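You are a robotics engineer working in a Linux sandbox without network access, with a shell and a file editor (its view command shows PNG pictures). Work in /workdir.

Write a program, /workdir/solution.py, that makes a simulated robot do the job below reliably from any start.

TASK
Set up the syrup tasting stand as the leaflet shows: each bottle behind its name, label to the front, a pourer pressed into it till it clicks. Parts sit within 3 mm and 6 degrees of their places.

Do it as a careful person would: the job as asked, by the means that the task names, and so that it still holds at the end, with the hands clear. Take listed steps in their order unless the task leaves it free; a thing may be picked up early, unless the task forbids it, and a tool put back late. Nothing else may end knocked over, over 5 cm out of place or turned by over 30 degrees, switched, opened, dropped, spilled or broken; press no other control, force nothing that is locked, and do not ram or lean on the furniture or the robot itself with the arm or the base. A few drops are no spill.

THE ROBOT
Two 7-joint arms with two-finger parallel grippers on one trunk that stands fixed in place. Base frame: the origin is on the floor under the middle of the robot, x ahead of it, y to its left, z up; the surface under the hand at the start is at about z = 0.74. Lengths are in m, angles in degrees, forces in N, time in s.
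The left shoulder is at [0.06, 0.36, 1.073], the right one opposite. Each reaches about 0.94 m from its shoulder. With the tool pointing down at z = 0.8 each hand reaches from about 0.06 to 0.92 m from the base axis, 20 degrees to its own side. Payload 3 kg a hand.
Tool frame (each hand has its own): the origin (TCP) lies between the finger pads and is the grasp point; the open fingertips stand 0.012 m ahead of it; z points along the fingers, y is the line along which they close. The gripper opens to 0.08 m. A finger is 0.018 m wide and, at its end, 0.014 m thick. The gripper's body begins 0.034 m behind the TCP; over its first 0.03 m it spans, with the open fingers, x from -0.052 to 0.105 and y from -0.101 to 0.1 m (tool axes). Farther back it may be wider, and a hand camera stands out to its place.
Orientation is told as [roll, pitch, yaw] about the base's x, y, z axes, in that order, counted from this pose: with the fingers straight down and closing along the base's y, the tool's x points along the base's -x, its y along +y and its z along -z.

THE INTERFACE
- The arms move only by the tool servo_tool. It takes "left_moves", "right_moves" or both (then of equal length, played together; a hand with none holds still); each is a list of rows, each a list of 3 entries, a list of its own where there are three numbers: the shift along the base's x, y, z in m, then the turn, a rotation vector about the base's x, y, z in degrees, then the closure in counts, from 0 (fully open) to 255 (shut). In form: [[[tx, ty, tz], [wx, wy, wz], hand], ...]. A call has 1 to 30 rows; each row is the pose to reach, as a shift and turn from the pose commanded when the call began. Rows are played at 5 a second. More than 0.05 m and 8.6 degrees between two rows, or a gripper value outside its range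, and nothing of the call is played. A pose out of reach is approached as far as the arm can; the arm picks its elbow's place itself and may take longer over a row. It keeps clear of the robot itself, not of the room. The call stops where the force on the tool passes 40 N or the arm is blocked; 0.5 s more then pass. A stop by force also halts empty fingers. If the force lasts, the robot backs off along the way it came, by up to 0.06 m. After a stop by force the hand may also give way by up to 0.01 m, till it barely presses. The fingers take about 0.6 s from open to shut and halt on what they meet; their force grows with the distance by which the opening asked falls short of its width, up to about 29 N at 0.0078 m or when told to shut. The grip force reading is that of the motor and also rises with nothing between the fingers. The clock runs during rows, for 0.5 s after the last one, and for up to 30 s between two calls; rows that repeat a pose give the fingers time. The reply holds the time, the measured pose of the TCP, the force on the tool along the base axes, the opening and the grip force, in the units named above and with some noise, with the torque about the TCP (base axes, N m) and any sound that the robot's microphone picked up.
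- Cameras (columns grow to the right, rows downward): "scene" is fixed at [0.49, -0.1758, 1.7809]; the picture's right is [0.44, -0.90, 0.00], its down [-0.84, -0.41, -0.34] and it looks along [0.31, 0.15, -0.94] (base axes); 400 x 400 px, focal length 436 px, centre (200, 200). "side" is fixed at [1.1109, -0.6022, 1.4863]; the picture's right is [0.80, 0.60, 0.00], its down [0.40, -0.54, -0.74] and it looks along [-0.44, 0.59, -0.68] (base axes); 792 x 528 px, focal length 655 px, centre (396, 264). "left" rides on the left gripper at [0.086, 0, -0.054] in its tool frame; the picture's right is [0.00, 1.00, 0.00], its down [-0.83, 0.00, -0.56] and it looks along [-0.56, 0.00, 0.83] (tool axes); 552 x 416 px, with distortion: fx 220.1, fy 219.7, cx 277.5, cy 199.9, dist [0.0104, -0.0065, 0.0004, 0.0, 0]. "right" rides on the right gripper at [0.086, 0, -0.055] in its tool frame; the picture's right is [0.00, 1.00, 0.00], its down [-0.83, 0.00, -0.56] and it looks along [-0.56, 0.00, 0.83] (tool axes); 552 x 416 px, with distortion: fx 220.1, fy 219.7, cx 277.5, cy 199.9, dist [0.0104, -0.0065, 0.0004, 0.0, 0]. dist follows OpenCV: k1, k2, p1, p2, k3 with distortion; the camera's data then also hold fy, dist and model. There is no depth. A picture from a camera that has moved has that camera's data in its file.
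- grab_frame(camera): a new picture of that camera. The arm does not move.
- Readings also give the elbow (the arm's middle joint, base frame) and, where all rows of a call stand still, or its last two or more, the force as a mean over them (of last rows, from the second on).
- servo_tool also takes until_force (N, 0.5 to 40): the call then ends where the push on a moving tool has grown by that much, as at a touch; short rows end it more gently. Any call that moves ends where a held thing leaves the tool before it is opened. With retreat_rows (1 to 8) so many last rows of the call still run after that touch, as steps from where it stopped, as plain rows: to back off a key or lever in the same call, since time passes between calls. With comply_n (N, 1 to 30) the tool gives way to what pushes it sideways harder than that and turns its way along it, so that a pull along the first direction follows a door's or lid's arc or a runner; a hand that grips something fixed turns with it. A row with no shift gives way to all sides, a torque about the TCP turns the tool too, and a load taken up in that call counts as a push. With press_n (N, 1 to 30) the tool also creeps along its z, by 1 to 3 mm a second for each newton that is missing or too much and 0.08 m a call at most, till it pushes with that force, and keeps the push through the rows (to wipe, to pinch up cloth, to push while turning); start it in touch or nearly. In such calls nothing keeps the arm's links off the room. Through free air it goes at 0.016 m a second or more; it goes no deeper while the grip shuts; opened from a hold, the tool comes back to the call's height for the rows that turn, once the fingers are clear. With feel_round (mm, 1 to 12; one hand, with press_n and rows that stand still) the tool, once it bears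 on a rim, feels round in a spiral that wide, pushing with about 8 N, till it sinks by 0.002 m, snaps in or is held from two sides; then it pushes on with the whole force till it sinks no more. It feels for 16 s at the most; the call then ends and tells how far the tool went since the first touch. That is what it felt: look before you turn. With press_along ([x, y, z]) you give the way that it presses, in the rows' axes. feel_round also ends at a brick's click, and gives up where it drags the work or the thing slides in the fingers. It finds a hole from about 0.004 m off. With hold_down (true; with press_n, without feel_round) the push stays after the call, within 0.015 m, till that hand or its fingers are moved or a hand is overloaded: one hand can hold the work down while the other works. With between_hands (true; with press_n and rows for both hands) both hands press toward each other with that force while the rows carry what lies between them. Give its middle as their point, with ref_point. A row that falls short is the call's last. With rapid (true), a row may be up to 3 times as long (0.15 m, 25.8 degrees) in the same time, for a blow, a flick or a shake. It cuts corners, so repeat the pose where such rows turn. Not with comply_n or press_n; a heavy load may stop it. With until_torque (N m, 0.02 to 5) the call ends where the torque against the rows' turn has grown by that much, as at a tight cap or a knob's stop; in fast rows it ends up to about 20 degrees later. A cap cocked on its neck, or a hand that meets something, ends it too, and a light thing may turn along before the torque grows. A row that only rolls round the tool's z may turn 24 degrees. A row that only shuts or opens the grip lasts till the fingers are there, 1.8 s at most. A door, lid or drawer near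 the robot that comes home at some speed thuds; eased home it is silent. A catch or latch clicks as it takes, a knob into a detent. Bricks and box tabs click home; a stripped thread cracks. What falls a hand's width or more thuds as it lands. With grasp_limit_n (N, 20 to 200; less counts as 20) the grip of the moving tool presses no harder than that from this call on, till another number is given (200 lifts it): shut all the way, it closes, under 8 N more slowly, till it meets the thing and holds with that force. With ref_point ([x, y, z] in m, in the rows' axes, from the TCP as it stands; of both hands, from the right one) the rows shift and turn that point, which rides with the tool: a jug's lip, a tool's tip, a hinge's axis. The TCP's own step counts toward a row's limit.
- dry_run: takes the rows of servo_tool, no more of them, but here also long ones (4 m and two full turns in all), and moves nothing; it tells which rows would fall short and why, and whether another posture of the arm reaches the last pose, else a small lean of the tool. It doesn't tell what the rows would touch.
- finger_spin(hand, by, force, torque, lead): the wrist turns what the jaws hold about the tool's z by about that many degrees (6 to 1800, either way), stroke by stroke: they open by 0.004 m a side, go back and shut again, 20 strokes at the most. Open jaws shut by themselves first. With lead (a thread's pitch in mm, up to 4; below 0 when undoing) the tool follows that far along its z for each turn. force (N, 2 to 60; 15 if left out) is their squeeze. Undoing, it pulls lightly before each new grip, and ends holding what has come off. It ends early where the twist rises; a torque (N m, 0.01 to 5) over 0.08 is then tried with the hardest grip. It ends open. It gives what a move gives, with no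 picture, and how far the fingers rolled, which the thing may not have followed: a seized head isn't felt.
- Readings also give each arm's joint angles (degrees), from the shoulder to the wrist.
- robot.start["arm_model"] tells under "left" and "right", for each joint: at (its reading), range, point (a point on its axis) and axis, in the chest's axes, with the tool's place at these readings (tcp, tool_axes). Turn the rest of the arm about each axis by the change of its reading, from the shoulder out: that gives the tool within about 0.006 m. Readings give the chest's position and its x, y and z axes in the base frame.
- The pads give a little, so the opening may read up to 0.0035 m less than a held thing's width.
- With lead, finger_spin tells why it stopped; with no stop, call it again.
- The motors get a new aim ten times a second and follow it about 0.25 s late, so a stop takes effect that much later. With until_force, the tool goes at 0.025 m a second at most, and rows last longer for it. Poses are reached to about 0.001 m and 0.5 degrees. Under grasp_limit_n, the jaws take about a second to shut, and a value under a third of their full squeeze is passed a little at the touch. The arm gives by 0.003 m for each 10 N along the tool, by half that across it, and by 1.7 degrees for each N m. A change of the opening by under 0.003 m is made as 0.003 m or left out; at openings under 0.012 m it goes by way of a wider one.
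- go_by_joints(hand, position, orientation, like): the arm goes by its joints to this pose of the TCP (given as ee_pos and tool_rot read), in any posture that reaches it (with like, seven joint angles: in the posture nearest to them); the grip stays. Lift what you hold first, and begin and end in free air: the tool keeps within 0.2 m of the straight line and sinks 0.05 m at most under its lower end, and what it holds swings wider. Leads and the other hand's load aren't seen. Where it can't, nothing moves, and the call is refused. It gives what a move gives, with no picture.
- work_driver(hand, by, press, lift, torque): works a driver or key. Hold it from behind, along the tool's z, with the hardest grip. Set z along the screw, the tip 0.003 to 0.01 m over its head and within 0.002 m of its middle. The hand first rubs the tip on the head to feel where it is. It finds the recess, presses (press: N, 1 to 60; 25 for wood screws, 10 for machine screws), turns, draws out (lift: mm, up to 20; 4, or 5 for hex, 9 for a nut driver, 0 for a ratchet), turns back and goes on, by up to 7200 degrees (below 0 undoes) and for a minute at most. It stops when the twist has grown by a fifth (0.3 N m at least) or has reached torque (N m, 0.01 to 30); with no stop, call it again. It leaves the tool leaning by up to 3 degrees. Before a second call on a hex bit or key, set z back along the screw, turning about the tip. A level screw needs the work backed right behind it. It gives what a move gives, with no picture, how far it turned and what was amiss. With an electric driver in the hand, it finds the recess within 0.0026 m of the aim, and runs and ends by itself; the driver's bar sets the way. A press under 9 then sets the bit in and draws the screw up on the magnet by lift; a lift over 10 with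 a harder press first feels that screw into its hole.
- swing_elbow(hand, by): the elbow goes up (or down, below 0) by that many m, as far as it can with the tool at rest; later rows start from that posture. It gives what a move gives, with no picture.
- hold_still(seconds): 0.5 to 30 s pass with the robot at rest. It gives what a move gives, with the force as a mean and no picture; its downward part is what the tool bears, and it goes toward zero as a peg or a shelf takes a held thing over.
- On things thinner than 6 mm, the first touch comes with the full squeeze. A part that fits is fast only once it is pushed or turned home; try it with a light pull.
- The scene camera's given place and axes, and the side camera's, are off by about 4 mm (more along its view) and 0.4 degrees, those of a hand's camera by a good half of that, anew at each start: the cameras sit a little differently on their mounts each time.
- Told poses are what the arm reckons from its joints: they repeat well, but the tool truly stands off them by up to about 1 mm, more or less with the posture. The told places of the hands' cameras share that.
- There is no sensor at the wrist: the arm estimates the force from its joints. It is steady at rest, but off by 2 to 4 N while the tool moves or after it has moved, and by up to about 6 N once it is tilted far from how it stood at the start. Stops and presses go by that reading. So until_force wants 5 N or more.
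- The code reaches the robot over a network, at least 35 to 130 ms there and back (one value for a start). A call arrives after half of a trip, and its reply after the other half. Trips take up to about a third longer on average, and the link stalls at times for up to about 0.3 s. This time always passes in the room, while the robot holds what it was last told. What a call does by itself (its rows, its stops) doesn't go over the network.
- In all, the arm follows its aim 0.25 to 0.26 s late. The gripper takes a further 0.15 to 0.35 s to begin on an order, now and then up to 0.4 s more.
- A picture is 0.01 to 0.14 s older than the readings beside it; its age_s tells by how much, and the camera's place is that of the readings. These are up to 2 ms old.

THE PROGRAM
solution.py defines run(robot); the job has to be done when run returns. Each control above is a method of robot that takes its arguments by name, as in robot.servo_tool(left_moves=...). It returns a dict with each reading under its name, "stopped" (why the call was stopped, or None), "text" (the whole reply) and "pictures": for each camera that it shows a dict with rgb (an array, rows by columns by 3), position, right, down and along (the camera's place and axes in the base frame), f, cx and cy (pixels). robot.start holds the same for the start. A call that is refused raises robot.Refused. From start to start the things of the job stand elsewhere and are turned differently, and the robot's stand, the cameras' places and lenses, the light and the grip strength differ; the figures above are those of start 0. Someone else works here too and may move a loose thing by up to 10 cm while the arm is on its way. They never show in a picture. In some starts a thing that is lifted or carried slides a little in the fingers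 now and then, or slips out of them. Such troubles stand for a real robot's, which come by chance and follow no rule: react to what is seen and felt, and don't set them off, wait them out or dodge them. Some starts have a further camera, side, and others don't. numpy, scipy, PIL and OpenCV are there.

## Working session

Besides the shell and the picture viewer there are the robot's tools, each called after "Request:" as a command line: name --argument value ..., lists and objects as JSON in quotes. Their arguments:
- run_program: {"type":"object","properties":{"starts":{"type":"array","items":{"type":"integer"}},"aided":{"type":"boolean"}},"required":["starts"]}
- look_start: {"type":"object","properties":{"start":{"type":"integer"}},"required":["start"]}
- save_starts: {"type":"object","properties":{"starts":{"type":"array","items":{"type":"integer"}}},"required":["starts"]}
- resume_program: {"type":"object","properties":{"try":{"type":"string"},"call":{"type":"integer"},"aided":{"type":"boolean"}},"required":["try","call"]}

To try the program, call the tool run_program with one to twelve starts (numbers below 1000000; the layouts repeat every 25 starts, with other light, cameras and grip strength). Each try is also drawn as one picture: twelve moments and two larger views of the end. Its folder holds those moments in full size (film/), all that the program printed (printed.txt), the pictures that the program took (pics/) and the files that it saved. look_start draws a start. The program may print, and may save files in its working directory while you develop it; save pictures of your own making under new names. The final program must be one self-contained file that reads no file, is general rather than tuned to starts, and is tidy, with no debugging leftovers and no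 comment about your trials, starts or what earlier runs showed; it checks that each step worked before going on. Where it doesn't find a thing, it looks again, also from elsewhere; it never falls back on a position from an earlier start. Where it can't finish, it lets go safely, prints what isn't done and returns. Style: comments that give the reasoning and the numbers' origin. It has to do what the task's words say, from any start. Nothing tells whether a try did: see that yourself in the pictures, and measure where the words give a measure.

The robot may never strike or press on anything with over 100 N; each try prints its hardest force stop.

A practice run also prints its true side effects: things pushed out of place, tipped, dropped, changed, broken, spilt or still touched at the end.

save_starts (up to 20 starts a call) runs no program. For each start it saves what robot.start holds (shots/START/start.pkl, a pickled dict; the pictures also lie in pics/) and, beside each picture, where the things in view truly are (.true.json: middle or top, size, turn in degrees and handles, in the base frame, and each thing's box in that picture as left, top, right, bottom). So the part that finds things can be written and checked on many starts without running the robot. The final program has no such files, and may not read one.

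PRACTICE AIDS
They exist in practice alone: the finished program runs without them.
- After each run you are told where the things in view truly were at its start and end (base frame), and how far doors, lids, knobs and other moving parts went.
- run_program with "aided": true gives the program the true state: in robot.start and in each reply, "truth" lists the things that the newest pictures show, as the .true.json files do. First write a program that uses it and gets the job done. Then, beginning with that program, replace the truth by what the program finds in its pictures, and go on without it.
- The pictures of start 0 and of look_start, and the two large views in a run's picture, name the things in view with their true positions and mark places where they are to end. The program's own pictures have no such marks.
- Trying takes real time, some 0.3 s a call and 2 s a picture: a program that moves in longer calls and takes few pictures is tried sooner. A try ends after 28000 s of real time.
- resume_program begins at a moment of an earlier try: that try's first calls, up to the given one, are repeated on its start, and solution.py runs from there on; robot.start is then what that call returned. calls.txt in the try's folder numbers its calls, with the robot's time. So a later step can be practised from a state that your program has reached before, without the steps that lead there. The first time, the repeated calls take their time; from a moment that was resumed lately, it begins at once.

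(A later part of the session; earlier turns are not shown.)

```bash
cd /workdir && cat src/70_job.py
```

```text
# ---------------------------------------------------------------- the job


class Job:
    def __init__(self, robot):
        self.scene = Scene()
        self.hands = [Hand(robot, 'left'), Hand(robot, 'right')]
        self.planner = Planner(self.scene, self.hands)
        self.base_spot = None  # where the base was when it was last judged to lie well
        self.failed = []  # the remedies that have come to nothing since one last worked
        self.unchecked = False  # whether the stand is due for inspection

    # ---- getting about

    def make_way(self, hand):
        """Have the other hand stand aside, unless it carries something."""
        other = self.planner.other(hand)
        if not other.parked and not other.load:
            self.travel(other, other.park)

    def travel(self, hand, goal):
        """Bring a hand to a pose by a free way."""
        if goal is not hand.park:
            self.make_way(hand)
        way = self.planner.route(hand, goal, 20.0) or self.planner.route(hand, goal, 8.0)
        if not way:
            raise Setback(f'the {hand.name} hand has no free way')
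        for pose in way:
            if not hand.go(pose):
                raise Setback(f'the {hand.name} hand was stopped on its way')
            hand.raise_elbow()

    def lookers(self):
        """A hand that carries something does the looking itself, rather than take it off to the side."""
        return [hand for hand in self.hands if hand.load] or self.hands

    def look_from(self, hand, pose):
        if not hand.load:
            hand.asked = WIDE
        self.travel(hand, pose)
        view, other = hand.look(), self.planner.other(hand)
        view.hide(view.blind + hand.carried.at(hand.pose) + self.planner.in_the_way(hand))
        if other.load:
            self.scene.refit_load(other, view, OFFERED, OFFERED)
        return view

    def look_at(self, points, normal, earlier, hands=None, gap=None):
        """A picture of some points, from a place unlike those of the earlier pictures."""
        places = self.planner.vantages(points, normal, hands or self.lookers(), [view.eye for view in earlier], gap)
        for hand, pose in itertools.islice(places, 8):
            self.make_way(hand)
            if self.planner.route(hand, pose, 8.0):
                return self.look_from(hand, pose)
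        raise Setback('there is no place to look from')

    # ---- finding things

    def sweep(self, hand):
        """Five pictures from well above the tallest part. The turns let the camera's mount be solved for."""
        lift = hand.carried.corners()[..., 2].max(initial=0)
        return [self.look_from(hand, tool_pose((x, y * hand.side, z + lift), yaw * hand.side))
                for x, y, z, yaw in ((660, 480, 1000, -75), (620, 300, 1020, 0), (660, 30, 1000, 68),
                                     (660, 30, 1000, -15), (660, 30, 1000, -105))]

    def survey(self):
        """Look the table over, tie the cameras to the hands, and find everything. Returns the pictures."""
        scene, cameras = self.scene, [hand.camera for hand in self.hands]
        sweeps = [self.sweep(hand) for hand in self.hands]
        views = sweeps[0] + sweeps[1]
        if not scene.find(scene.base, Floorplan(views)):
            raise Setback('the base is nowhere to be seen')
        # The base alone brings the cameras to within a millimetre, near enough to find the pads' edges.
        fit(views, scene.parts, {scene.base: ON_TABLE}, cameras, (8, 6, 4, 3, 2), noise=10)
        for hand, sweep in zip(self.hands, sweeps):
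            for view in sweep[1:4]:
                hand.calibrate(view)
        plan = Floorplan(views)
        for part in scene.parts:
            if part.holder is None:
                scene.find(part, plan)
        found = {part: NUDGED for part in scene.parts if part.holder is None and part.known}
        fit(views, scene.parts, found, cameras, (2, 2), noise=5)
        scene.front_edge = plan.front_edge()
        return views

    def review(self):
        """Look the table over again for things that are no longer where they were. Returns the pictures."""
        views = [view for hand in self.lookers() for view in self.sweep(hand)]
        for view in views:
            self.scene.watch(view)
        return views

    def find_near(self, part, views):
        """Find a thing in at least three close pictures of where it is thought to be."""
        scene, count = self.scene, len(views)
        low, high = part.boxes.limits() + np.outer((-1, 1), (60, 60, 0)) * part.lost
        points = np.array([(x, y, high[2] + 3) for x, y in itertools.product(*np.linspace(low[:2], high[:2], 3).T)])

        def close():
            return [view for view in views if norm(view.eye - points[4]) < 300 + norm(high - low) / 2
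                    and view.sees(points, scene.obstacles(part)).mean() > 0.7]

        while len(close()) < 3 and len(views) < count + 4:
            views.append(self.look_at(points, Z, views))
            scene.watch(views[-1])
        return part.known and len(views) == count or scene.find(part, Floorplan(views))

    def search(self, part, views):
        """Look for a lost thing near where it was, then all over the table, and closely where it turns up."""
        if part.local is None or not self.find_near(part, views):
            views += self.review()
            if not self.scene.find(part, Floorplan(views)):
                return False
        return part is self.scene.leaflet or self.find_near(part, views)

    def find_lost(self, views=()):
        """Find whatever is missing, and which way round it is."""
        scene, views = self.scene, list(views)
        for _ in range(3):
            for part in [part for part in scene.parts if part.lost]:
                if self.search(part, views):
                    continue
                if any(other.within(part) for other in (scene.base, *scene.kit)):
                    raise Setback(f'the {part.name} is nowhere to be seen')
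                scene.parts.remove(part)
            for part in scene.kit:
                # A bottle or post that lies is read once it has been picked up.
                if part in scene.unread and part.known and not part.holder and (
                        part is scene.sign or part.stands or part in scene.posts and lean_of(part.pose) < 20):
                    self.read(part, views)
            if all(part.known for part in scene.parts):
                return
        raise Setback('things keep moving')

    def read(self, part, views):
        """Look at a part till it is clear which of its twin poses it has, and turn its frame to the likeliest."""
        scene, telltale, carrier = self.scene, part.shape.telltale, self.planner.carrier(part)
        votes, tries, extra = scene.votes(part, views), np.zeros(len(telltale.twins)), []
        faces = [max((part.pose @ twin @ side for side in telltale.sides), key=lambda face: face[:3, 1] @ (X - 2 * Z))
                 for twin in telltale.twins]
        # Faces toward the robot are the easiest to see, and a post's lower end cannot be seen through at all.
        ease = np.array([-np.inf if telltale.gap and face[2, 2] < -0.3 else 0.1 * face[0, 1] for face in faces])

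        def clear():
            # Either one twin's telltale shows, or it is plainly missing in all the others.
            second, best = np.sort(votes)[-2:]
            return best >= 0 and best - second > 0.9

        while part.known and not clear() and (votes + ease).max() > -0.8:
            if len(extra) == 6:
                part.lost = not carrier
                raise Setback(f'it does not show which way round the {part.name} is')
            k = (votes + ease - 0.6 * tries).argmax()
            tries[k] += 1
            extra.append(self.look_at(apply(faces[k], telltale.points), -faces[k][:3, 1], extra,
                                      carrier and [self.planner.other(carrier)], faces[k] if telltale.gap else None))
            scene.watch(extra[-1])
            votes += scene.votes(part, extra[-1:])
        if part.known:
            part.put(part.pose @ telltale.twins[votes.argmax()], part.holder)
            scene.unread -= {part} if clear() else set()

    def inspect(self):
        """Look at the stand from two sides, or from four if something seems amiss."""
        scene, views, faults = self.scene, [], []
        top = max(part.boxes.limits()[1, 2] for part in scene.members(scene.base)) - TABLE
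        points = apply(scene.base.pose, list(itertools.product((-150, 0, 150), (-70, 40), (28, top + 4))))
        while len(views) < 2 or faults and len(views) < 4:
            views.append(self.look_at(points, unit(Z - scene.base.pose[:3, 1]), views))
            scene.watch(views[-1], scene.base)
            if scene.base.lost:
                return
            faults = scene.faults(views)
        self.unchecked = False
        for part in faults:
            part.put(part.pose)
            part.lost = True
            scene.unread |= {part} if part.shape.telltale else set()
        if faults:
            raise Setback(f'the {faults[0].name} does not sit as it should')

    # ---- handling

    def take(self, hand, part, grasp):
        """Close the fingers on a part, after a look from above the bottles' height and one from close by."""
        scene = self.scene
        high = self.planner.pick_poses(part, grasp)[1]
        goal = shifted(high, max(0, STAND_OFF - high[2, 3]) * Z)
        for _ in range(4):
            scene.watch(self.look_from(hand, goal), part)
            if any(other.lost for other in scene.parts):
                raise Setback('something has been moved')
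            low, goal = self.planner.pick_poses(part, grasp)
            # The fingers are wide open for a look; where that leaves no room, the look from above has to do.
            if norm((goal - hand.pose)[:3, 3]) < 8 or not self.planner.route(hand, goal, 8.0):
                break
        hand.grip(grasp.opening)
        hand.go(goal, step=10, until_force=TOUCH)
        if hand.go(low, step=5, until_force=TOUCH) and grasp.flush:
            hand.go(low @ frame(4.5 * Z), step=1.5, until_force=TOUCH)
        if norm((hand.pose - low)[:3, 3]) < (6 if grasp.flush else 2.5):
            if grasp.flush:
                hand.ease_off()
            hand.grip(0)
            if abs(hand.opening - grasp.width) < 2.5:
                # The pads centre the part and square it up; along them it stays where it stood.
                off = inverse(hand.pose) @ low
                off = frame(off[:3, 3] * (1, 0, 1), rotation_vector(off) * Y)
                hand.carry(part, hand.pose @ off @ inverse(grasp.hold))
                hand.grasp = grasp
                return goal
            hand.grip(grasp.opening)
        hand.go(goal, step=10)
        grasp.cost += 1
        if not self.planner.carrier(part):
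            # It may have been pushed, or knocked out of its holder.
            part.put(part.pose)
            part.lost = True
        raise Setback(f'the fingers did not get hold of the {part.name}')

    def pick_up(self, move):
        """Take a part, unless it is in the fingers already, and lift it just clear of what is round it."""
        hand = move.hand
        if not hand.load:
            high, obstacles = self.take(hand, move.part, move.grasp), self.scene.obstacles(move.part) + TABLE_TOP
            poses = hand.between(hand.coordinates(hand.aim), hand.coordinates(high), 4, 90)
            hand.go(next((pose for pose in poses if hand.carried.at(pose).gap(obstacles) > 20), high), step=8)

    def release(self, hand, part, opening):
        """Open the fingers and draw them up."""
        hand.load = None
        hand.grip(opening)
        hand.go(self.planner.above(part, part.pose, hand.aim), step=12)

    def slide_base(self):
        """Slide the base to where the arms reach all of it, if that helps. True if anything was done."""
        scene, planner, base = self.scene, self.planner, self.scene.base
        way, blockers = planner.base_way() or ((), ())
        for part in blockers:
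            move = planner.set_aside(part, base.shape.boxes.at(way))
            if not move:
                raise Setback(f'there is no room to set the {part.name} aside')
            self.fill(move)
        for hand, grasp, poses in planner.handles(way):
            self.take(hand, base, grasp)
            hand.load = None
            base.put(flat(base.pose))
            hold, count = inverse(base.pose) @ hand.pose, 0
            # The arm is springy: aiming 3 higher takes 10 N, the base's weight, off the table.
            hand.go(shifted(hand.aim, 3 * Z))
            # If friction turns the base between the pads, it prises them apart: time for a new grip.
            while count < len(poses) and hand.opening < grasp.width + 1.2 and hand.go(
                    shifted(poses[count] @ hold, 3 * Z), step=6, turn=3, until_force=15):
                count += 1
            hand.go(shifted(hand.aim, -3 * Z))
            base.put(flat(hand.pose @ inverse(hold)))
            self.release(hand, base, grasp.opening)
            base.lost = True
            self.find_lost()
            if base.shape.apart(base.pose, poses[-1]) > 15:
                grasp.cost += 1
                raise Setback('the base did not slide all the way')
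        return bool(way)

    def measure(self, hand, holder=None):
        """Find the carried part in the fingers and, in the same picture, the holder that it is to go into."""
        view = hand.look()
        self.scene.refit_load(hand, view, FIRM, SLID)
        self.scene.watch(view, holder)

    def insert(self, hand, seat, turn):
        """Lower the carried part into a seat, feeling for the hole if it stands on the rim."""
        part = hand.load

        def tool(height):
            return shifted(seat.pose(turn), height * Z) @ inverse(part.pose) @ hand.pose

        def above():
            return (part.pose - seat.pose(turn))[2, 3]

        for _ in range(6):
            self.travel(hand, tool(seat.depth + HOVER))
            self.measure(hand, seat.holder)
            if any(other.lost for other in self.scene.parts):
                self.find_lost()
                if not (seat.holder and self.planner.best_move(part, seat)):
                    raise Setback(f'the way to the place of the {part.name} has changed')
                continue
            if norm((tool(seat.depth + HOVER) - hand.pose)[:3, 3]) > 8:
                continue
            if hand.go(tool(seat.depth + 4), step=5, until_force=TOUCH):
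                # Slowly past the rim: a stop takes effect a quarter of a second late.
                hand.go(tool(-5), step=1.7, until_force=TOUCH)
            if seat.holder and above() > 0.3 * seat.depth:
                # A post's foot sticks on the rim while its top is led round, so it is only pressed.
                on_rim = above() > seat.depth - 4 and part.name != 'post'
                hand.press(12, **({'feel_round': 3} if on_rim else {}))
            if above() < (0.4 * seat.depth if seat.holder else 8):
                return
            hand.ease_off()
            hand.go(shifted(hand.pose, (seat.depth + HOVER - above()) * Z), step=8)
        raise Setback(f'the {part.name} does not go into its place')

    def fill(self, move):
        """Bring a part to its seat."""
        hand, part, seat = move.hand, move.part, move.seat
        self.pick_up(move)
        hand.clicked = False
        self.insert(hand, seat, move.turn)
        if part in self.scene.pourers and seat.parts:
            # It takes 25 N at most.
            for _ in range(3):
                if not hand.clicked:
                    hand.press(30)
            if not hand.clicked and (part.pose - seat.pose(move.turn))[2, 3] > 0.5:
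                raise Setback('the pourer does not click')
        hand.ease_off()
        part.put(seat.pose(move.turn), seat.holder, seat if seat.parts else None)
        self.release(hand, part, move.grasp.opening)
        if not seat.holder:
            # Nothing has guided it, so see how it has come to stand.
            part.lost = True
            self.find_lost()

    def hand_over(self, meeting):
        """Pass a part to the other hand, which takes it with a grasp that suits its seat."""
        move, grasp = meeting
        scene, planner, giver, part = self.scene, self.planner, move.hand, move.part
        self.pick_up(move)
        self.travel(giver, move.seat.pose() @ inverse(part.pose) @ giver.pose)
        if part in scene.unread and part in scene.posts:
            pose = part.pose
            self.read(part, [])
            # If it is another way round than was thought, the hands have to meet in another way.
            if part in scene.unread or norm(rotation_vector(inverse(pose) @ part.pose)) > 45:
                return
        self.take(planner.other(giver), part, grasp)
        self.release(giver, part, move.grasp.opening)
        self.travel(giver, giver.park)
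        if part not in scene.unread and (move := planner.put_right(part)):
            self.fill(move)

    def drag(self, stroke):
        """Press the shut fingertips on a part and draw it along: the pads grip better than the table."""
        part, hand, tool, shift = stroke
        self.travel(hand, shifted(tool, 50 * Z))
        hand.grip(0)
        hand.go(shifted(tool, -10 * Z), step=4, until_force=TOUCH)
        start = hand.aim
        hand.play([shifted(start, share * shift) for share in np.linspace(0, 1, 22)], press_n=8, press_along=[0, 0, -1])
        part.put(shifted(part.pose, (hand.pose - start)[:3, 3] * (1, 1, 0)))
        part.lost = True
        hand.go(shifted(hand.pose, 50 * Z), step=8)

    def rescue(self, part):
        """Bring a part that has fallen, or is still in the fingers after a setback, a step nearer to its seat."""
        scene, planner = self.scene, self.planner
        # Each remedy is a plan and the way to carry it out.
        remedies = [(planner.put_right, self.fill), (planner.put_away, self.fill), (planner.meeting, self.hand_over),
                    (planner.lay_aside, self.fill), (planner.stroke, self.drag), (planner.make_room, self.fill)]
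        if hand := planner.carrier(part):
            if not self.failed:
                hand.go(shifted(hand.aim, 30 * Z), step=8)
            self.measure(hand)
            # The hold may be what went wrong, so it is better taken anew.
            remedies = [remedies[k] for k in (1, 0, 2, 3)]
        if part in scene.unread:
            barred = [planner.put_right] + [planner.put_away] * (part not in scene.bottles)
            remedies = [remedy for remedy in remedies if remedy[0] not in barred]
        self.unchecked = True
        for plan, act in sorted(remedies, key=lambda remedy: self.failed.count(remedy[0]) // 2):
            if found := plan(part):
                self.failed.append(plan)
                act(found)
                self.failed.clear()
                return
        part.lost = not hand
        raise Setback(f'nothing can be done with the {part.name}')

    def advance(self, seats):
        """Do the next thing toward filling the open seats of a step."""
        scene, planner = self.scene, self.planner
        move = planner.next_move(seats)
        # The grid goes in before the base is slid, if it can: that clears the front of the table.
        judged = self.base_spot is not None and scene.base.shape.apart(self.base_spot, scene.base.pose) < 20
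        if not judged and not (move and move.part is scene.grid):
            moved = self.slide_base()
            self.base_spot = scene.base.pose if scene.grid.seat or not moved else None
            if moved:
                return
        if not move or move.cost > AWKWARD:
            detours = (planner.detour(part, seat) for seat in seats for part in seat.parts if part in scene.loose())
            move = first(detours) or move
        if move:
            self.fill(move)
            self.unchecked = all(seat.part for seat in seats)
        elif not self.slide_base():
            raise Setback(f'there is no way to put {seats[0].name}')

    def step(self):
        """Do whatever is most pressing. False once nothing is left to do."""
        scene = self.scene
        self.find_lost(self.survey() if scene.front_edge is None else ())
        if parts := [hand.load for hand in self.hands if hand.load] or self.planner.to_rescue():
            self.rescue(parts[0])
        elif self.unchecked:
            self.inspect()
        elif seats := self.planner.open_seats():
            self.advance(seats)
        else:
            return False
        return True

    def finish(self):
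        """Set down anything that is still in the fingers right where it is, and take the hands away."""
        for hand in self.hands:
            with contextlib.suppress(Setback):
                if hand.load:
                    part = hand.load
                    hand.go(shifted(hand.aim, (TABLE - hand.aim[2, 3]) * Z), step=5, until_force=TOUCH)
                    hand.ease_off()
                    part.put(part.pose)
                    self.release(hand, part, min(hand.opening + 14, WIDE))
            with contextlib.suppress(Setback):
                self.travel(hand, hand.park)


def run(robot):
    job, setbacks = Job(robot), 0
    # Without mishaps the job takes about 25 steps. Six setbacks in a row mean that it is stuck.
    for _ in range(120):
        try:
            if setbacks == 6 or not job.step():
                break
            setbacks = 0
        except (Setback, robot.Refused) as setback:
            print(f'Setback: {setback}.')
            setbacks += 1
            # If no cause shows, something may have changed unseen.
            if all(part.known for part in job.scene.parts) and not any(hand.load for hand in job.hands):
                with contextlib.suppress(Setback):
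                    job.review()
    job.finish()
    missing = [seat.name for step in job.planner.steps for seat in step if not seat.part]
    print('Not done: ' + ', '.join(missing) + '.' if missing else 'The stand is set up.')
```

```bash
cd /workdir && cat dev/ed.py dev/tail.py dev/why.py dev/last.py dev/lg.py; cat /tmp/drop.py
```

```text
import glob
def sub(a,b,n=1):
    hits=[f for f in sorted(glob.glob('/workdir/src/*.py')) if a in open(f).read()]
    assert len(hits)==1,(len(hits),a)
    s=open(hits[0]).read();assert n==0 or s.count(a)==n,(s.count(a),a);open(hits[0],'w').write(s.replace(a,b))
def cut(a,b,new):
    """replace from a up to (not including) b"""
    hits=[f for f in sorted(glob.glob('/workdir/src/*.py')) if a in open(f).read()]
    assert len(hits)==1,(len(hits),a)
    s=open(hits[0]).read();assert s.count(a)==1,a;i=s.index(a);j=s.index(b,i+1) if b else len(s);open(hits[0],'w').write(s[:i]+new+s[j:])
# ======== development logging (not part of the final program)
import pickle as _pk, time as _time, traceback as _tb, functools as _ft
np.set_printoptions(precision=1, suppress=True, linewidth=220)
_LOG = open('log.txt', 'w'); _S = dict(n=0, depth=0, clock=0, truth={}, calls=0, job=None)
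def L(*a): print(f"[{_S['calls']:4d} {_S['clock']:6.1f}]", '  ' * _S['depth'], *a, file=_LOG, flush=True)
def _p(pose): return f'({pose[0,3]:.1f},{pose[1,3]:.1f},{pose[2,3]:.1f} y{yaw_of(pose):.1f} l{lean_of(pose):.1f})'
def _t(pose): return _p(pose @ TOOL_DOWN)
def _name(a):
    if isinstance(a, Part): return a.name
    if isinstance(a, Seat): return a.name
    if isinstance(a, Grasp): return f'G{_t(a.hold)}w{a.width}'
    if isinstance(a, Move): return f'{a.hand.name} {a.part.name} {_name(a.grasp)} turn {a.turn} cost {a.cost:.1f}'
    if isinstance(a, tuple) and len(a) == 2 and isinstance(a[0], Move): return f'{_name(a[0])} at {_p(a[0].seat.pose())} taker {_name(a[1])}'
    if isinstance(a, tuple) and len(a) == 4 and isinstance(a[0], Part): return ' '.join(map(_name, a))
    if isinstance(a, np.ndarray) and a.ndim == 1 and len(a) <= 4: return str(a)
    if isinstance(a, np.ndarray) and a.shape == (4, 4): return _t(a) if a[2, 2] < 0 else _p(a)
    if isinstance(a, (bool, int, float, str, np.floating, np.bool_)) or a is None: return str(a)
    return '.'
def _wrap(cls, name):
    if not hasattr(cls, name): return
    f = getattr(cls, name)
    def g(self, *a, **k):
        L(name, *map(_name, a)); _S['depth'] += 1; t = _time.process_time()
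        try:
            r = f(self, *a, **k)
            if r is not None and _name(r) != '.' or _time.process_time() - t > 3: L('=', _name(r), f'{_time.process_time()-t:.1f}s')
            return r
        except Setback as e:
            L('!', e); raise
        finally: _S['depth'] -= 1
    setattr(cls, name, g)
for _n in [n for n in vars(Job) if not n.startswith('_') and n not in ('travel', 'step', 'lookers', 'look_from', 'sweep')]: _wrap(Job, _n)
for _n in ('find', 'votes'): _wrap(Scene, _n)
for _n in ('base_way', 'put_away', 'make_room', 'detour', 'meeting', 'lay_aside', 'stroke'): _wrap(Planner, _n)
_KEY = {'base': 'stand base', 'drip grid': 'drip grid', 'pourer': 'syrup pourer', 'post': 'sign post', 'sign': 'tasting sign'}
def _true(part):
    key = _KEY.get(part.name, part.name.split()[0] + ' taster' if 'bottle' in part.name else part.name)
    T = [t for t in _S['truth'] if key in t['name']]
    if not T: return ''
    c = part.shape.boxes.corners().reshape(-1, 3); mid = apply(part.pose, [0, 0, (c[:, 2].max() + c[:, 2].min()) / 2])
    t = min(T, key=lambda t: norm(1000 * np.array(t['centre']) - mid))
    return f"{mid - 1000 * np.array(t['centre'])} l{lean_of(part.pose):.0f} {wrap(yaw_of(part.pose) - t['yaw']):.1f} t{t.get('tilt', 0)}"
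def _draw(v, parts):
    im = cv2.resize(np.clip(v.rgb[..., ::-1] * 200, 0, 255).astype(np.uint8), None, fx=2, fy=2, interpolation=cv2.INTER_CUBIC)
    parts = [p for p in parts if p.known]
    for p in parts:
        pts, g, off, cl = v.edges(p, together(o.boxes.grown(1) for o in parts if o is not p), 2)
        for uv, o, c in zip(v.pixels(pts), off, cl):
            col = (0, 255, 0) if abs(o) < 1 and c > .3 else (0, 0, 255) if c > .3 else (255, 128, 0)
            cv2.circle(im, tuple(int(round(x * 16)) for x in (uv + .5) * 2 - .5), 12, col, -1, cv2.LINE_AA, 4)
    return np.ascontiguousarray(im[::-1, ::-1])
def _state():
    job = _S['job']; P = job.scene.parts; H = P + [h.jaws for h in job.hands]
    seats = [s for st in job.planner.steps for s in st]
    return dict(parts=[(p.name, p.local, H.index(p.holder) if p.holder else None, p.lost, seats.index(p.seat) if p.seat in seats else None) for p in P],
                hands=[(h.local, h.jaws.local, h.opening, P.index(h.load) if h.load else None, h.camera.correction, h.camera.information) for h in job.hands],
                unread=[P.index(b) for b in job.scene.unread if b in P], edge=job.scene.front_edge)
_fit = fit
def fit(views, parts, loose, *a, **k):
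    before = {p: p.pose for p in loose}
    r = _fit(views, parts, loose, *a, **k)
    if parts[0].name != 'pads':
        def one(p):
            d = inverse(before[p]) @ p.pose; n, s = np.array([r[q] for q in r if q.within(p)] or [(0, 0)]).T
            q = _S['job'].hands[0].load or _S['job'].hands[1].load if p.name == 'jaws' else p
            return f'{p.name} d{d[:3,3]}{rotation_vector(d)} n{n.sum():.0f} s{n @ s / max(1, n.sum()):.2f} E{_true(q)}' if n.sum() else ''
        L(f'fit {len(views)}v #{getattr(views[-1], "n", "")}:', *[f"\n{' ' * 22}{s}" if len(loose) > 1 else s for s in map(one, loose) if s])
    return r
_look = Hand.look
def _look2(self):
    v = _look(self); v.n = _S['n'] = _S['n'] + 1
    pic = _S['last']['pictures'][self.name]
    _pk.dump(dict(pictures={self.name: pic}, truth=_S['truth'], state=_state(), white=self.camera.white), open(f'v{v.n:03d}.pkl', 'wb'))
    L(f'look #{v.n} {self.name} {_t(self.pose)} open {self.opening:.1f}')
    return v
Hand.look = _look2
class _Robot:
    def __init__(self, r): self._r = r; self.start = r.start; self.Refused = r.Refused
    def __getattr__(self, n):
        f = getattr(self._r, n)
        def g(**k):
            r = f(**k); _S['calls'] += 1; _S['last'] = r; _S['clock'] = r.get('clock', _S['clock'])
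            if n == 'grab_frame': _S['truth'] = r.get('truth') or []
            elif n not in ('dry_run', 'hold_still'):
                h = k.get('hand') or ('left' if 'left_moves' in k else 'right'); rows = k.get(h + '_moves', [])
                L(f"> {n[:5]} {h[0]} {len(rows)}r", {a: b for a, b in k.items() if 'moves' not in a and a != 'hand'} or '', 1000 * np.array(r[h + '_ee_pos']), np.array(r[h + '_tool_rot']),
                  'F', np.array(r[h + '_force']), f"w{1000 * r[h + '_grip_width']:.1f}", 'q', np.round(r[h + '_joint angles']).astype(int), r['stopped'] or '',
                  *[l for l in r['text'].splitlines() if l.startswith('heard')])
                if 'press_n' in k or n == 'swing_elbow' and not _S.get('swung'): _S['swung'] = _S.get('swung') or n == 'swing_elbow'; L('TEXT', ' | '.join(l for l in r['text'].splitlines() if not l.startswith(('left_', 'right_', 'chest', 'clock'))))
            return r
        return g
_init = Job.__init__
def _init2(self, robot): _init(self, robot); _S['job'] = self
Job.__init__ = _init2
_run = run
def run(robot):
    try: _run(_Robot(robot))
    except Exception: L(_tb.format_exc()); print(_tb.format_exc()[-600:])
    L('end'); _pk.dump(_state(), open('end.pkl', 'wb'))
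_RES = None; _DROP = dict(seed=0, p={}, most=9, stop=None, collect=False)
_play = Hand.play
def _play2(self, poses, **k):
    if self.load and self.load.name in _DROP.get('armed', {}) and not k:
        pts = np.array([self.aim, *poses])[:, :3, 3]; way = np.cumsum(norm(np.diff(pts, axis=0))); left = _DROP['armed'][self.load.name]
        if way[-1] < left: _DROP['armed'][self.load.name] -= way[-1]
        else:
            del _DROP['armed'][self.load.name]; i = max(0, int((way < left).sum()) - 2); poses = (poses + poses[-1:] * 5)[i - min(i, 16):i + 5] if i <= 16 else None
            wide = int(255 * (1 - min(80, self.opening + 7) / 80))
            if poses:
                rows = [[((q - self.aim)[:3, 3] / 1000).tolist(), rotation_vector(q @ inverse(self.aim)).tolist(), 255 if j < i else wide] for j, q in enumerate(poses)]
                L('DROP', self.load.name); self._read(self.robot.servo_tool(**{f'{self.name}_moves': rows})); start = self.aim; self.aim = self.pose
                self._read(self.robot.servo_tool(**{f'{self.name}_moves': [[[0, 0, 0], [0, 0, 0], 255]]})); self._slipped(poses[max(0, len(poses) - 4)])
            return False
    return _play(self, poses, **k)
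Hand.play = _play2
_take = Job.take
def _take2(self, hand, part, grasp):
    _DROP.setdefault('rng', np.random.default_rng(_DROP['seed'])); r = _DROP['rng']; _DROP['armed'] = {}; key = part.name.split()[-1]
    astray = part in self.scene.astray(); goal = _take(self, hand, part, grasp); n = _DROP.setdefault('n', collections.Counter())
    if not astray and r.random() < _DROP['p'].get(key, 0) and n[part] < _DROP.get('each', 1):
        n[part] += 1; far = norm((part.pose - self.scene.base.pose)[:2, 3]) + 150
        _DROP['armed'][part.name] = _DROP.get('at') or (r.uniform(25, 130) if r.random() < .55 else r.uniform(70, far))
    return goal
Job.take = _take2
_step = Job.step
def _step2(self):
    if _DROP['stop'] and sum(p.seat is not None for p in self.scene.kit) >= _DROP['stop'] and not self.scene.astray(): return False
    if _DROP['collect'] and (lost := [p for p in self.scene.kit if p.lost]):
        V = []
        for _ in range(2): self.find_near(lost[0], V); lost[0].lost = True
        self.review(); return False
    return _step(self)
Job.step = _step2
def _init3(self, robot):
    if _RES:
        robot.start = {**_RES['start'], **robot.hold_still(seconds=0.5)}
    _init2(self, robot)
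    if _RES:
        pool = list(self.scene.parts); P = []; A = lambda x: None if x is None else np.array(x)
        for n, *_ in _RES['parts']: P.append(next(q for q in pool if q.name == n)); pool.remove(P[-1])
        seats = [s for x in self.planner.steps for s in x]; H = P + [h.jaws for h in self.hands]
        for p, (n, l, h, lost, seat) in zip(P, _RES['parts']):
            p.local, p.holder, p.lost, p.seat = A(l), None if h is None else H[h], lost, None if seat is None else seats[seat]
            if seat is not None or p.nominal is None: p.nominal = p.local
        for h, (l, j, o, ld, c, i), w in zip(self.hands, _RES['hands'], _RES['white']):
            h.camera.correction, h.camera.information, h.camera.white = A(c), A(i), np.float32(w); h.jaws.local = A(j); h.load = None if ld is None else P[ld]
            if h.load: h.asked = 0; h.grasp = Grasp(np.eye(4), 0, 0, stiff=False)
        self.scene.unread = {P[k] for k in _RES['unread']}; self.scene.front_edge = _RES['edge']
        if self.scene.bottles[0].seat: self.base_spot = self.scene.base.pose
Job.__init__ = _init3
"""why.py RUN... : why the astray part cannot be taken"""
import sys;sys.path.insert(0,'/workdir/dev')
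from last import *
def why(job,part):
    S,P=job.scene,job.planner
    for hand,grasps in P.ways_to_hold(part).items():
        C=collections.Counter();eff=hand.effort(part.pose@[g.tip@g.hold for g in grasps])
        for g,e in zip(grasps,eff):
            low,high=P.pick_poses(part,g)
            if angle(low[:3,2],-Z)>70 or finger_boxes(g.opening).at(low).gap(TABLE_TOP)<2: continue
            if not np.isfinite(e): C['reach']+=1;continue
            way=[low+s*(high-low) for s in (0,.25,.5,1)];hit=[]
            for nm,b in (('f',finger_boxes(g.opening).at(way)),('h',HAND.at(way)),('a',hand.forearm(way))):
                hit+=[nm+':'+q.name[:9] for q in S.parts if q is not part and q.known and b.gap(q.boxes,3)<2]+[nm+':table']*int(b.gap(TABLE_TOP,3)<2)+[nm+':own']*int(b.gap(part.boxes,1)<=.5)
            C[f'w{g.width:.0f} '+' '.join(sorted(set(hit)))]+=1
        print(' ',hand.name,[(k,n) for k,n in sorted(C.items(),key=lambda e:len(e[0]))[:5]])
if __name__=='__main__':
  for run in sys.argv[1:]:
    job=endjob(run);S,P=job.scene,job.planner
    part=[p for p in S.kit if not p.holder and p.local is not None and not (p.stands)][0];part.lost=False
    for h in job.hands:h.aim=h.local=h.park
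    print(run,part.name);why(job,part);d=P.stroke(part);print('  drag',d and (d[1].name,d[3].round()),[(f.__name__,bool(f(part))) for f in (P.put_right,P.meeting,P.lay_aside)])
"""last.py RUN... : a picture of each run's astray part in the nearest of the last views"""
import sys;sys.path.insert(0,'/workdir/dev')
from zoom import *
import glob
def endjob(run):
    job=newjob();setstate(job,pickle.load(open(f'/workdir/runs/{run}/end.pkl','rb')));return job
if __name__=='__main__':
    ims=[]
    for run in sys.argv[2:]:
        job=endjob(run);S=job.scene;N=len(glob.glob(f'/workdir/runs/{run}/v*.pkl'))
        part=[p for p in S.kit if not p.holder and p.local is not None and not (p.stands)][0];at=part.boxes.limits().mean(0)
        print(run,part.name,at.round(),round(lean_of(part.pose)))
        V=[restore(run,n) for n in range(N-5,N+1)];V=sorted([(j,v) for j,v in V if v.sees(at[None])[0]],key=lambda e:norm(e[1].eye-at))[:2]
        for k,(j,v) in enumerate(V):
            v.all=S.parts;part.lost=False;ims.append(zoom(v,at,int(sys.argv[1]),300,[part] if k else None))
    sheet(ims,'/workdir/v/a.png',4,1)
"""lg.py LOG from to [mode]  mode: s = drop plain travel rows and far parts"""
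import sys,re
f,a,b=sys.argv[1],int(sys.argv[2]),int(sys.argv[3]);pat=sys.argv[4] if len(sys.argv)>4 else None
n=0
for l in open(f if f.endswith('txt') else f'/workdir/runs/{f}/log.txt'):
    m=re.match(r'\[ *(\d+) ',l)
    if m:n=int(m[1])
    if a<=n<=b and (not pat or re.search(pat,l)):
        l=re.sub(r'^\[ *(\d+) +[\d.]+\] *',r'\1 ',l.rstrip());l=re.sub(r' +',' ',l);l=l.replace('[ ','[').replace(' ]',']').replace('-0. ','0 ').replace('0. ','0 ').replace("{'until_force': ",'{').replace('> servo','>')
        if not (pat and 'q' in pat.split('|')): l=re.sub(r' q \[[^\]]*\]','',l)
        print(l[:260])
_DROP.update(seed=int(_time.time() * 1000) % 100000, p={'grid': 0.3, 'bottle': 0.12, 'pourer': 0.25, 'post': 0.35, 'sign': 0.5})
```

```bash
cd /workdir && python3 dev/lg.py 020_start71 0 400 '' | cut -c1-200 | head -90
```

```text
0 survey
0 make_way left
1 > r 11r [529.6 -560.3 1050.] [0 0 0.] F [0.7 0.8 0.9] w80.0
2 > l 12r [659.3 480.7 1000.2] [0.2 -0.1 -75.1] F [0.8 0.2 -0.6] w80.0
3 look #1 left (659.1,481.4,1000.1 y-75.1 l0.3) open 80.0
3 make_way left
4 > l 13r [620.5 299. 1020.1] [-0.2 -0.1 0.2] F [2.9 1.1 -1.8] w80.0
5 look #2 left (620.2,299.4,1020.2 y0.1 l0.2) open 80.0
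5 make_way left
6 > l 12r [660.4 29.4 999.2] [0 0.1 67.9] F [0.7 0.8 1.4] w80.0
7 look #3 left (660.3,30.1,1000.1 y67.8 l0.1) open 80.0
7 make_way left
8 > l 14r [660.6 29.7 998.9] [-0.1 0 -14.8] F [0.6 1.1 0.4] w80.0
9 look #4 left (660.4,30.0,999.3 y-14.8 l0.2) open 80.0
9 make_way left
10 > l 15r [659.6 29.6 999.9] [-0.2 -0.2 -105.1] F [0.2 1.3 -0.5] w80.0
11 look #5 left (659.2,30.4,999.9 y-105.1 l0.3) open 80.0
11 make_way right
12 > l 17r [530.7 559.4 1050.3] [0.1 0.1 0.3] F [1.7 -0.6 -0.8] w80.0
13 > r 12r [660.3 -479.2 999.7] [0.1 0.1 75.] F [0.6 -0.7 -1.6] w80.0
14 look #6 right (660.1,-479.4,1000.0 y74.9 l0.2) open 80.0
14 make_way right
15 > r 13r [620.2 -300.2 1020.4] [-0.1 0 -0.1] F [-0.2 1.4 -2.7] w80.0
16 look #7 right (620.0,-300.2,1019.8 y-0.1 l0.1) open 80.0
16 make_way right
17 > r 12r [659.8 -29.5 1000.1] [-0.2 0.1 -68.] F [1.7 2.1 -0.4] w80.0
18 look #8 right (659.3,-29.4,999.8 y-68.0 l0.3) open 80.0
18 make_way right
19 > r 14r [660.4 -30.4 1000.7] [0 -0.1 15.] F [0.8 -0.5 -2.4] w80.0
20 look #9 right (660.2,-30.5,1000.6 y14.9 l0.2) open 80.0
20 make_way right
21 > r 15r [660.2 -30.2 999.9] [-0.2 0.2 105.] F [0 0.6 -0.4] w80.0
22 look #10 right (659.9,-30.0,1000.1 y105.0 l0.2) open 80.0
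22 find base .
22 fit 10v #10: base d[2. -4.7 0.][0 0 0.7] n5530 s0.51 E[-0.3 -1. 0.8] l0 -0.3 t0
22 fit 10v #10: base d[0 0.3 0.][0 0 0.1] n5562 s0.32 E[-0.4 -1.3 0.8] l0 179.8 t0
22 = True 1.1s
22 fit 10v #10: base d[-0.1 0.7 0.][0 0 0.1] n5517 s0.86 E[-0.2 -0.3 0.8] l0 -0.2 t0
22 find base .
22 fit 10v #10: base d[-0.9 0.9 -0.][0 0 0.8] n5536 s0.45 E[-0.3 -0.1 0.7] l0 179.8 t0
22 fit 10v #10: base d[-0.2 0.2 -0.][0 0 0.] n5510 s0.84 E[-0.4 -0.1 0.7] l0 -0.1 t0
22 fit 10v #10: base d[-0.1 0 -0.][0 0 -0.] n5536 s0.45 E[-0.3 -0.1 0.7] l0 179.8 t0
22 = True 1.3s
22 find pourer block .
22 fit 10v #10: pourer block d[1.1 -0.8 -0.][0 0 0.5] n3540 s0.83 E[-0.8 -0.1 -0.] l0 -0.5 t0
22 = True 1.4s
22 find post block .
22 fit 10v #10: post block d[0.1 -0.5 -0.][0 0 2.2] n2236 s0.91 E
22 = True 1.2s
22 find sign rest .
22 fit 10v #10: sign rest d[-1.7 -2.3 0.][0 0 0.5] n1361 s0.81 E
22 = True 0.9s
22 find leaflet .
22 = True 1.0s
22 find drip grid .
22 fit 10v #10: drip grid d[-0.6 -1.8 0.][0 0 -1.7] n5549 s0.77 E[-0.8 0.5 0.] l0 0.3 t0
22 fit 10v #10: drip grid d[0 0 0.][0 0 -0.] n5466 s0.74 E[-0.9 10.5 0.] l0 0.3 t0
22 fit 10v #10: drip grid d[0 0 0.][0 0 -0.] n5629 s0.73 E[-0.8 -9.5 0.] l0 0.3 t0
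22 = True 2.3s
22 find lemon bottle .
22 fit 10v #10: lemon bottle d[0.4 3.1 0.][0 0 -5.7] n861 s0.55 E[0.8 0.9 0.] l0 91.3 t0
22 = True 0.5s
22 find rose bottle .
22 fit 10v #10: rose bottle d[-1.8 -2. 0.][0 0 4.1] n549 s0.77 E[0 1.5 0.] l0 -85.9 t0
22 = True 0.6s
22 find mint bottle .
22 fit 10v #10: mint bottle d[-0.5 0.6 0.][0 0 9.1] n625 s0.66 E[1.5 0.6 0.] l0 93.1 t0
22 = True 0.5s
22 find grape bottle .
22 fit 10v #10: grape bottle d[-1.5 -1.7 0.][0 0 8.] n625 s0.68 E[0.6 0.7 0.] l0 90.0 t0
22 = True 0.6s
22 find caramel bottle .
22 fit 10v #10: caramel bottle d[-1.1 1.8 0.][0 0 -4.7] n774 s0.54 E[0.6 0.6 0.] l0 92.3 t0
22 = True 0.6s
22 fit 10v #10:
 base d[-0.2 0.3 -0.][0 0 0.1] n5311 s0.88 E[-0.5 0.2 0.7] l0 -0.1 t0
 pourer block d[0.1 0.2 -0.][0 0 0.1] n3534 s0.86 E[-0.6 -0.2 -0.] l0 -0.4 t0
 post block d[-0.5 0.1 -0.][0 0 0.] n2235 s0.90 E
 sign rest d[-0.5 -0.2 0.][0 0 -0.1] n1265 s0.96 E
 drip grid d[0.1 -0.1 0.][0 0 0.1] n5526 s0.80 E[-0.9 0.5 0.] l0 0.3 t0
 lemon bottle d[-0.5 0.1 0.][0 0 0.1] n860 s0.62 E[0.3 0.8 0.] l0 91.4 t0
 rose bottle d[-0.1 0.1 0.][0 0 0.1] n550 s0.83 E[-0.1 1.5 0.] l0 -85.9 t0
 mint bottle d[-0.3 0.4 0.][0 0 -0.2] n611 s0.73 E[1.1 0.9 0.] l0 92.9 t0
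 grape bottle d[-0.4 0.1 0.][0 0 -0.] n622 s0.71 E[0.2 0.6 0.] l0 90.0 t0
 caramel bottle d[-0.3 0.2 0.][0 0 -0.1] n772 s0.57 E[0.3 0.8 0.] l0 92.2 t0
22 = . 14.9s
22 find_lost .
22 read lemon bottle .
22 votes lemon bottle .
22 = [-3.9 0 -1.2 1.9] 0.0sTraceback (most recent call last):
  File "/workdir/dev/lg.py", line 11, in <module>
    print(l[:260])
    ~~~~~^^^^^^^^^
BrokenPipeError: [Errno 32] Broken pipe
```

```bash
cd /workdir && python3 dev/lg.py 020_start71 0 2000 'grid|DROP|!|inspect' | grep -v '^ drip grid d' | cut -c1-190 | head -70; cat runs/020_start71/printed.txt | head -20
```

```text
22 find drip grid .
22 fit 10v #10: drip grid d[-0.6 -1.8 0.][0 0 -1.7] n5549 s0.77 E[-0.8 0.5 0.] l0 0.3 t0
22 fit 10v #10: drip grid d[0 0 0.][0 0 -0.] n5466 s0.74 E[-0.9 10.5 0.] l0 0.3 t0
22 fit 10v #10: drip grid d[0 0 0.][0 0 -0.] n5629 s0.73 E[-0.8 -9.5 0.] l0 0.3 t0
26 fill right drip grid G(-30.0,0.0,21.4 y180.0 l10.0)w29.4 turn 0 cost 1.1
26 pick_up right drip grid G(-30.0,0.0,21.4 y180.0 l10.0)w29.4 turn 0 cost 1.1
26 take right drip grid G(-30.0,0.0,21.4 y180.0 l10.0)w29.4
30 fit 1v #12: drip grid d[0.8 0 0.][0 0 0.1] n582 s0.84 E[-0.9 -0.3 0.] l0 0.4 t0
30 fit 1v #12: drip grid d[0.8 0.2 0.][0 0 0.2] n582 s0.82 E[-0.7 -0.3 0.] l0 0.6 t0
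30 fit 1v #12: drip grid d[2.8 0.3 0.][0 0 0.3] n556 s0.81 E[-0.6 -10.4 0.] l0 0.6 t0
30 fit 1v #12: drip grid d[-1.2 0.1 0.][0 0 0.1] n608 s0.80 E[-0.9 9.7 0.] l0 0.4 t0
30 fit 1v #12: drip grid d[0.8 -2.2 0.][0 0 -0.] n582 s0.71 E[4.8 -0.3 0.] l0 0.3 t0
30 fit 1v #12: drip grid d[0.8 3.7 0.][0 0 -0.] n582 s0.67 E[-5.2 -0.4 0.] l0 0.3 t0
30 fit 1v #12: drip grid d[0.8 0 0.][0 0 0.1] n582 s0.84 E[-0.9 -0.3 0.] l0 0.4 t0
32 fit 1v #13: drip grid d[-0.1 0.7 0.][0 0 -0.3] n520 s0.83 E[-0.2 -0.2 0.] l0 0.1 t0
32 fit 1v #13: drip grid d[-0.1 0.7 0.][0 0 -0.3] n520 s0.82 E[-0.2 -0.2 0.] l0 0.1 t0
32 fit 1v #13: drip grid d[1.9 0.6 0.][0 0 -0.3] n494 s0.82 E[-0.2 -10.2 0.] l0 0.1 t0
32 fit 1v #13: drip grid d[-2.1 0.7 0.][0 0 -0.3] n546 s0.78 E[-0.3 9.8 0.] l0 0.1 t0
32 fit 1v #13: drip grid d[-0.1 -2.2 0.][0 0 -0.2] n520 s0.64 E[4.9 -0.2 0.] l0 0.3 t0
32 fit 1v #13: drip grid d[-0.1 4. 0.][0 0 -0.2] n520 s0.60 E[-4.9 -0.2 0.] l0 0.3 t0
32 fit 1v #13: drip grid d[-0.1 0.7 0.][0 0 -0.3] n520 s0.83 E[-0.2 -0.2 0.] l0 0.1 t0
37 insert right the drip grid in its trough 0
39 DROP drip grid
42 ! the drip grid slipped out of the fingers
42 ! the drip grid slipped out of the fingers
42 ! the drip grid slipped out of the fingers
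42 search drip grid .
42 find_near drip grid .
53 find drip grid .
53 fit 3v #16: drip grid d[1. 0 0.][0 0 0.] n3 s0.67 E[13.9 11.5 -26.] l0 0.0 t0
53 fit 3v #16: drip grid d[0.2 -0.2 4.2][16.7 -0.4 -0.4] n1068 s0.56 E[-1.8 -1.5 10.6] l81 -0.3 t0
53 fit 3v #16: drip grid d[-0.3 4.1 2.4][10.9 1.8 -0.3] n654 s0.58 E[-0.1 0.4 14.5] l169 -1.2 t0
53 fit 3v #16: drip grid d[-0.4 -2.5 3.2][1.6 0.3 -0.9] n1068 s0.56 E[-2.8 -2.8 9.4] l71 -0.3 t0
53 fit 3v #16: drip grid d[-0.4 0.7 1.5][0.5 0.9 1.9] n654 s0.45 E[-1.3 -1.2 11.2] l148 -175.9 t0
53 fit 3v #16: drip grid d[0.9 -6. 6.5][-13.6 0.8 -0.4] n813 s0.63 E[-1.1 -0.9 3.8] l107 -177.2 t0
53 fit 3v #16: drip grid d[0 -1.8 1.9][-8.6 -0.2 -0.2] n1068 s0.52 E[-10.4 3.8 10.5] l79 -0.3 t0
53 fit 3v #16: drip grid d[0.1 -2.1 2.2][-10.5 -0.2 -0.2] n1068 s0.55 E[6.7 -6.7 10.7] l81 -0.3 t0
53 find_near drip grid .
53 rescue drip grid
53 put_away drip grid
53 meeting drip grid
53 = right drip grid G(-50.0,-10.7,8.0 y0.0 l90.0)w16 turn 0 cost 8.9 at (782.5,0.4,996.1 y17.7 l33.9) taker G(30.0,0.0,20.0 y0.0 l0.0)w29.4 11.0s
53 hand_over right drip grid G(-50.0,-10.7,8.0 y0.0 l90.0)w16 turn 0 cost 8.9 at (782.5,0.4,996.1 y17.7 l33.9) taker G(30.0,0.0,20.0 y0.0 l0.0)w29.4
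53 pick_up right drip grid G(-50.0,-10.7,8.0 y0.0 l90.0)w16 turn 0 cost 8.9
53 take right drip grid G(-50.0,-10.7,8.0 y0.0 l90.0)w16
56 fit 1v #17: drip grid d[0.2 -0.2 -0.7][0 0.4 -0.1] n218 s0.49 E[-2.9 -3.6 9.4] l71 -0.7 t0
56 fit 1v #17: drip grid d[0.2 -0.2 -0.7][0 0.4 -0.1] n218 s0.49 E[-2.9 -3.6 9.4] l71 -0.7 t0
56 fit 1v #17: drip grid d[3.1 -0.3 -0.8][0 0.4 -0.1] n218 s0.47 E[6.2 -9.5 9.4] l71 -0.7 t0
56 fit 1v #17: drip grid d[3.4 -0.2 -0.7][0 0.4 -0.2] n218 s0.51 E[-7. -1. 9.4] l71 -0.8 t0
56 fit 1v #17: drip grid d[0.4 0.3 0.9][0 0.1 -0.] n218 s0.56 E[2.4 4.6 9.4] l71 -0.4 t0
56 fit 1v #17: drip grid d[0.4 0.4 1.][0 -0.8 0.3] n218 s0.15 E[-6.2 -8.8 9.4] l71 0.5 t0
56 fit 1v #17: drip grid d[0.2 -0.2 -0.7][0 0.4 -0.1] n218 s0.49 E[-2.9 -3.6 9.4] l71 -0.7 t0
58 fit 1v #18: drip grid d[0 -0.4 -1.1][0 0 -0.] n218 s0.50 E[-3.5 -4.6 9.4] l71 -0.8 t0
58 fit 1v #18: drip grid d[0 -0.4 -1.2][0 0 -0.] n218 s0.50 E[-3.5 -4.6 9.4] l71 -0.8 t0
58 fit 1v #18: drip grid d[3.9 -0.4 -1.][0 -0.1 0.] n218 s0.46 E[6.5 -10.9 9.4] l71 -0.7 t0
58 fit 1v #18: drip grid d[5.3 -0.4 -1.2][0 0.1 -0.] n218 s0.48 E[-5.8 -3.2 9.4] l71 -0.8 t0
58 fit 1v #18: drip grid d[-0.2 -0.4 -1.1][0 -0.2 0.1] n218 s0.51 E[0.6 2.3 9.4] l71 -0.5 t0
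58 fit 1v #18: drip grid d[-0.2 0 -0.1][0 1. -0.3] n218 s0.25 E[-7.4 -10.4 9.4] l71 -1.8 t0
58 fit 1v #18: drip grid d[0 -0.4 -1.1][0 0 -0.] n218 s0.50 E[-3.5 -4.6 9.4] l71 -0.8 t0
64 ! the fingers did not get hold of the drip grid
64 ! the fingers did not get hold of the drip grid
64 ! the fingers did not get hold of the drip grid
64 ! the fingers did not get hold of the drip grid
64 search drip grid .
64 find_near drip grid .
71 find drip grid .
71 fit 3v #21: drip grid d[1.7 -17. -0.][0 0 -7.8] n204 s0.21 E[-11.7 0.2 -26.] l0 -7.8 t0
71 fit 3v #21: drip grid d[9. 10.8 0.][0 0 1.7] n61 s0.41 E[1.9 -12.7 -26.] l0 4.9 t0
71 fit 3v #21: drip grid d[1.7 0.7 2.3][-2.7 -3.2 -1.4] n1030 s0.40 E[-5.1 -9.2 9.1] l73 4.2 t0
71 fit 3v #21: drip grid d[-0.2 -10.1 5.4][-43. -0.3 2.2] n1476 s0.68 E[2.5 2.8 3.5] l40 0.3 t0
Setback: the drip grid slipped out of the fingers.
Setback: the fingers did not get hold of the drip grid.
Setback: the base did not slide all the way.
Setback: the mint bottle slipped out of the fingers.
Setback: there is no way to put the caramel bottle in its pocket.
Setback: the left hand was stopped on its way.
The stand is set up.
```

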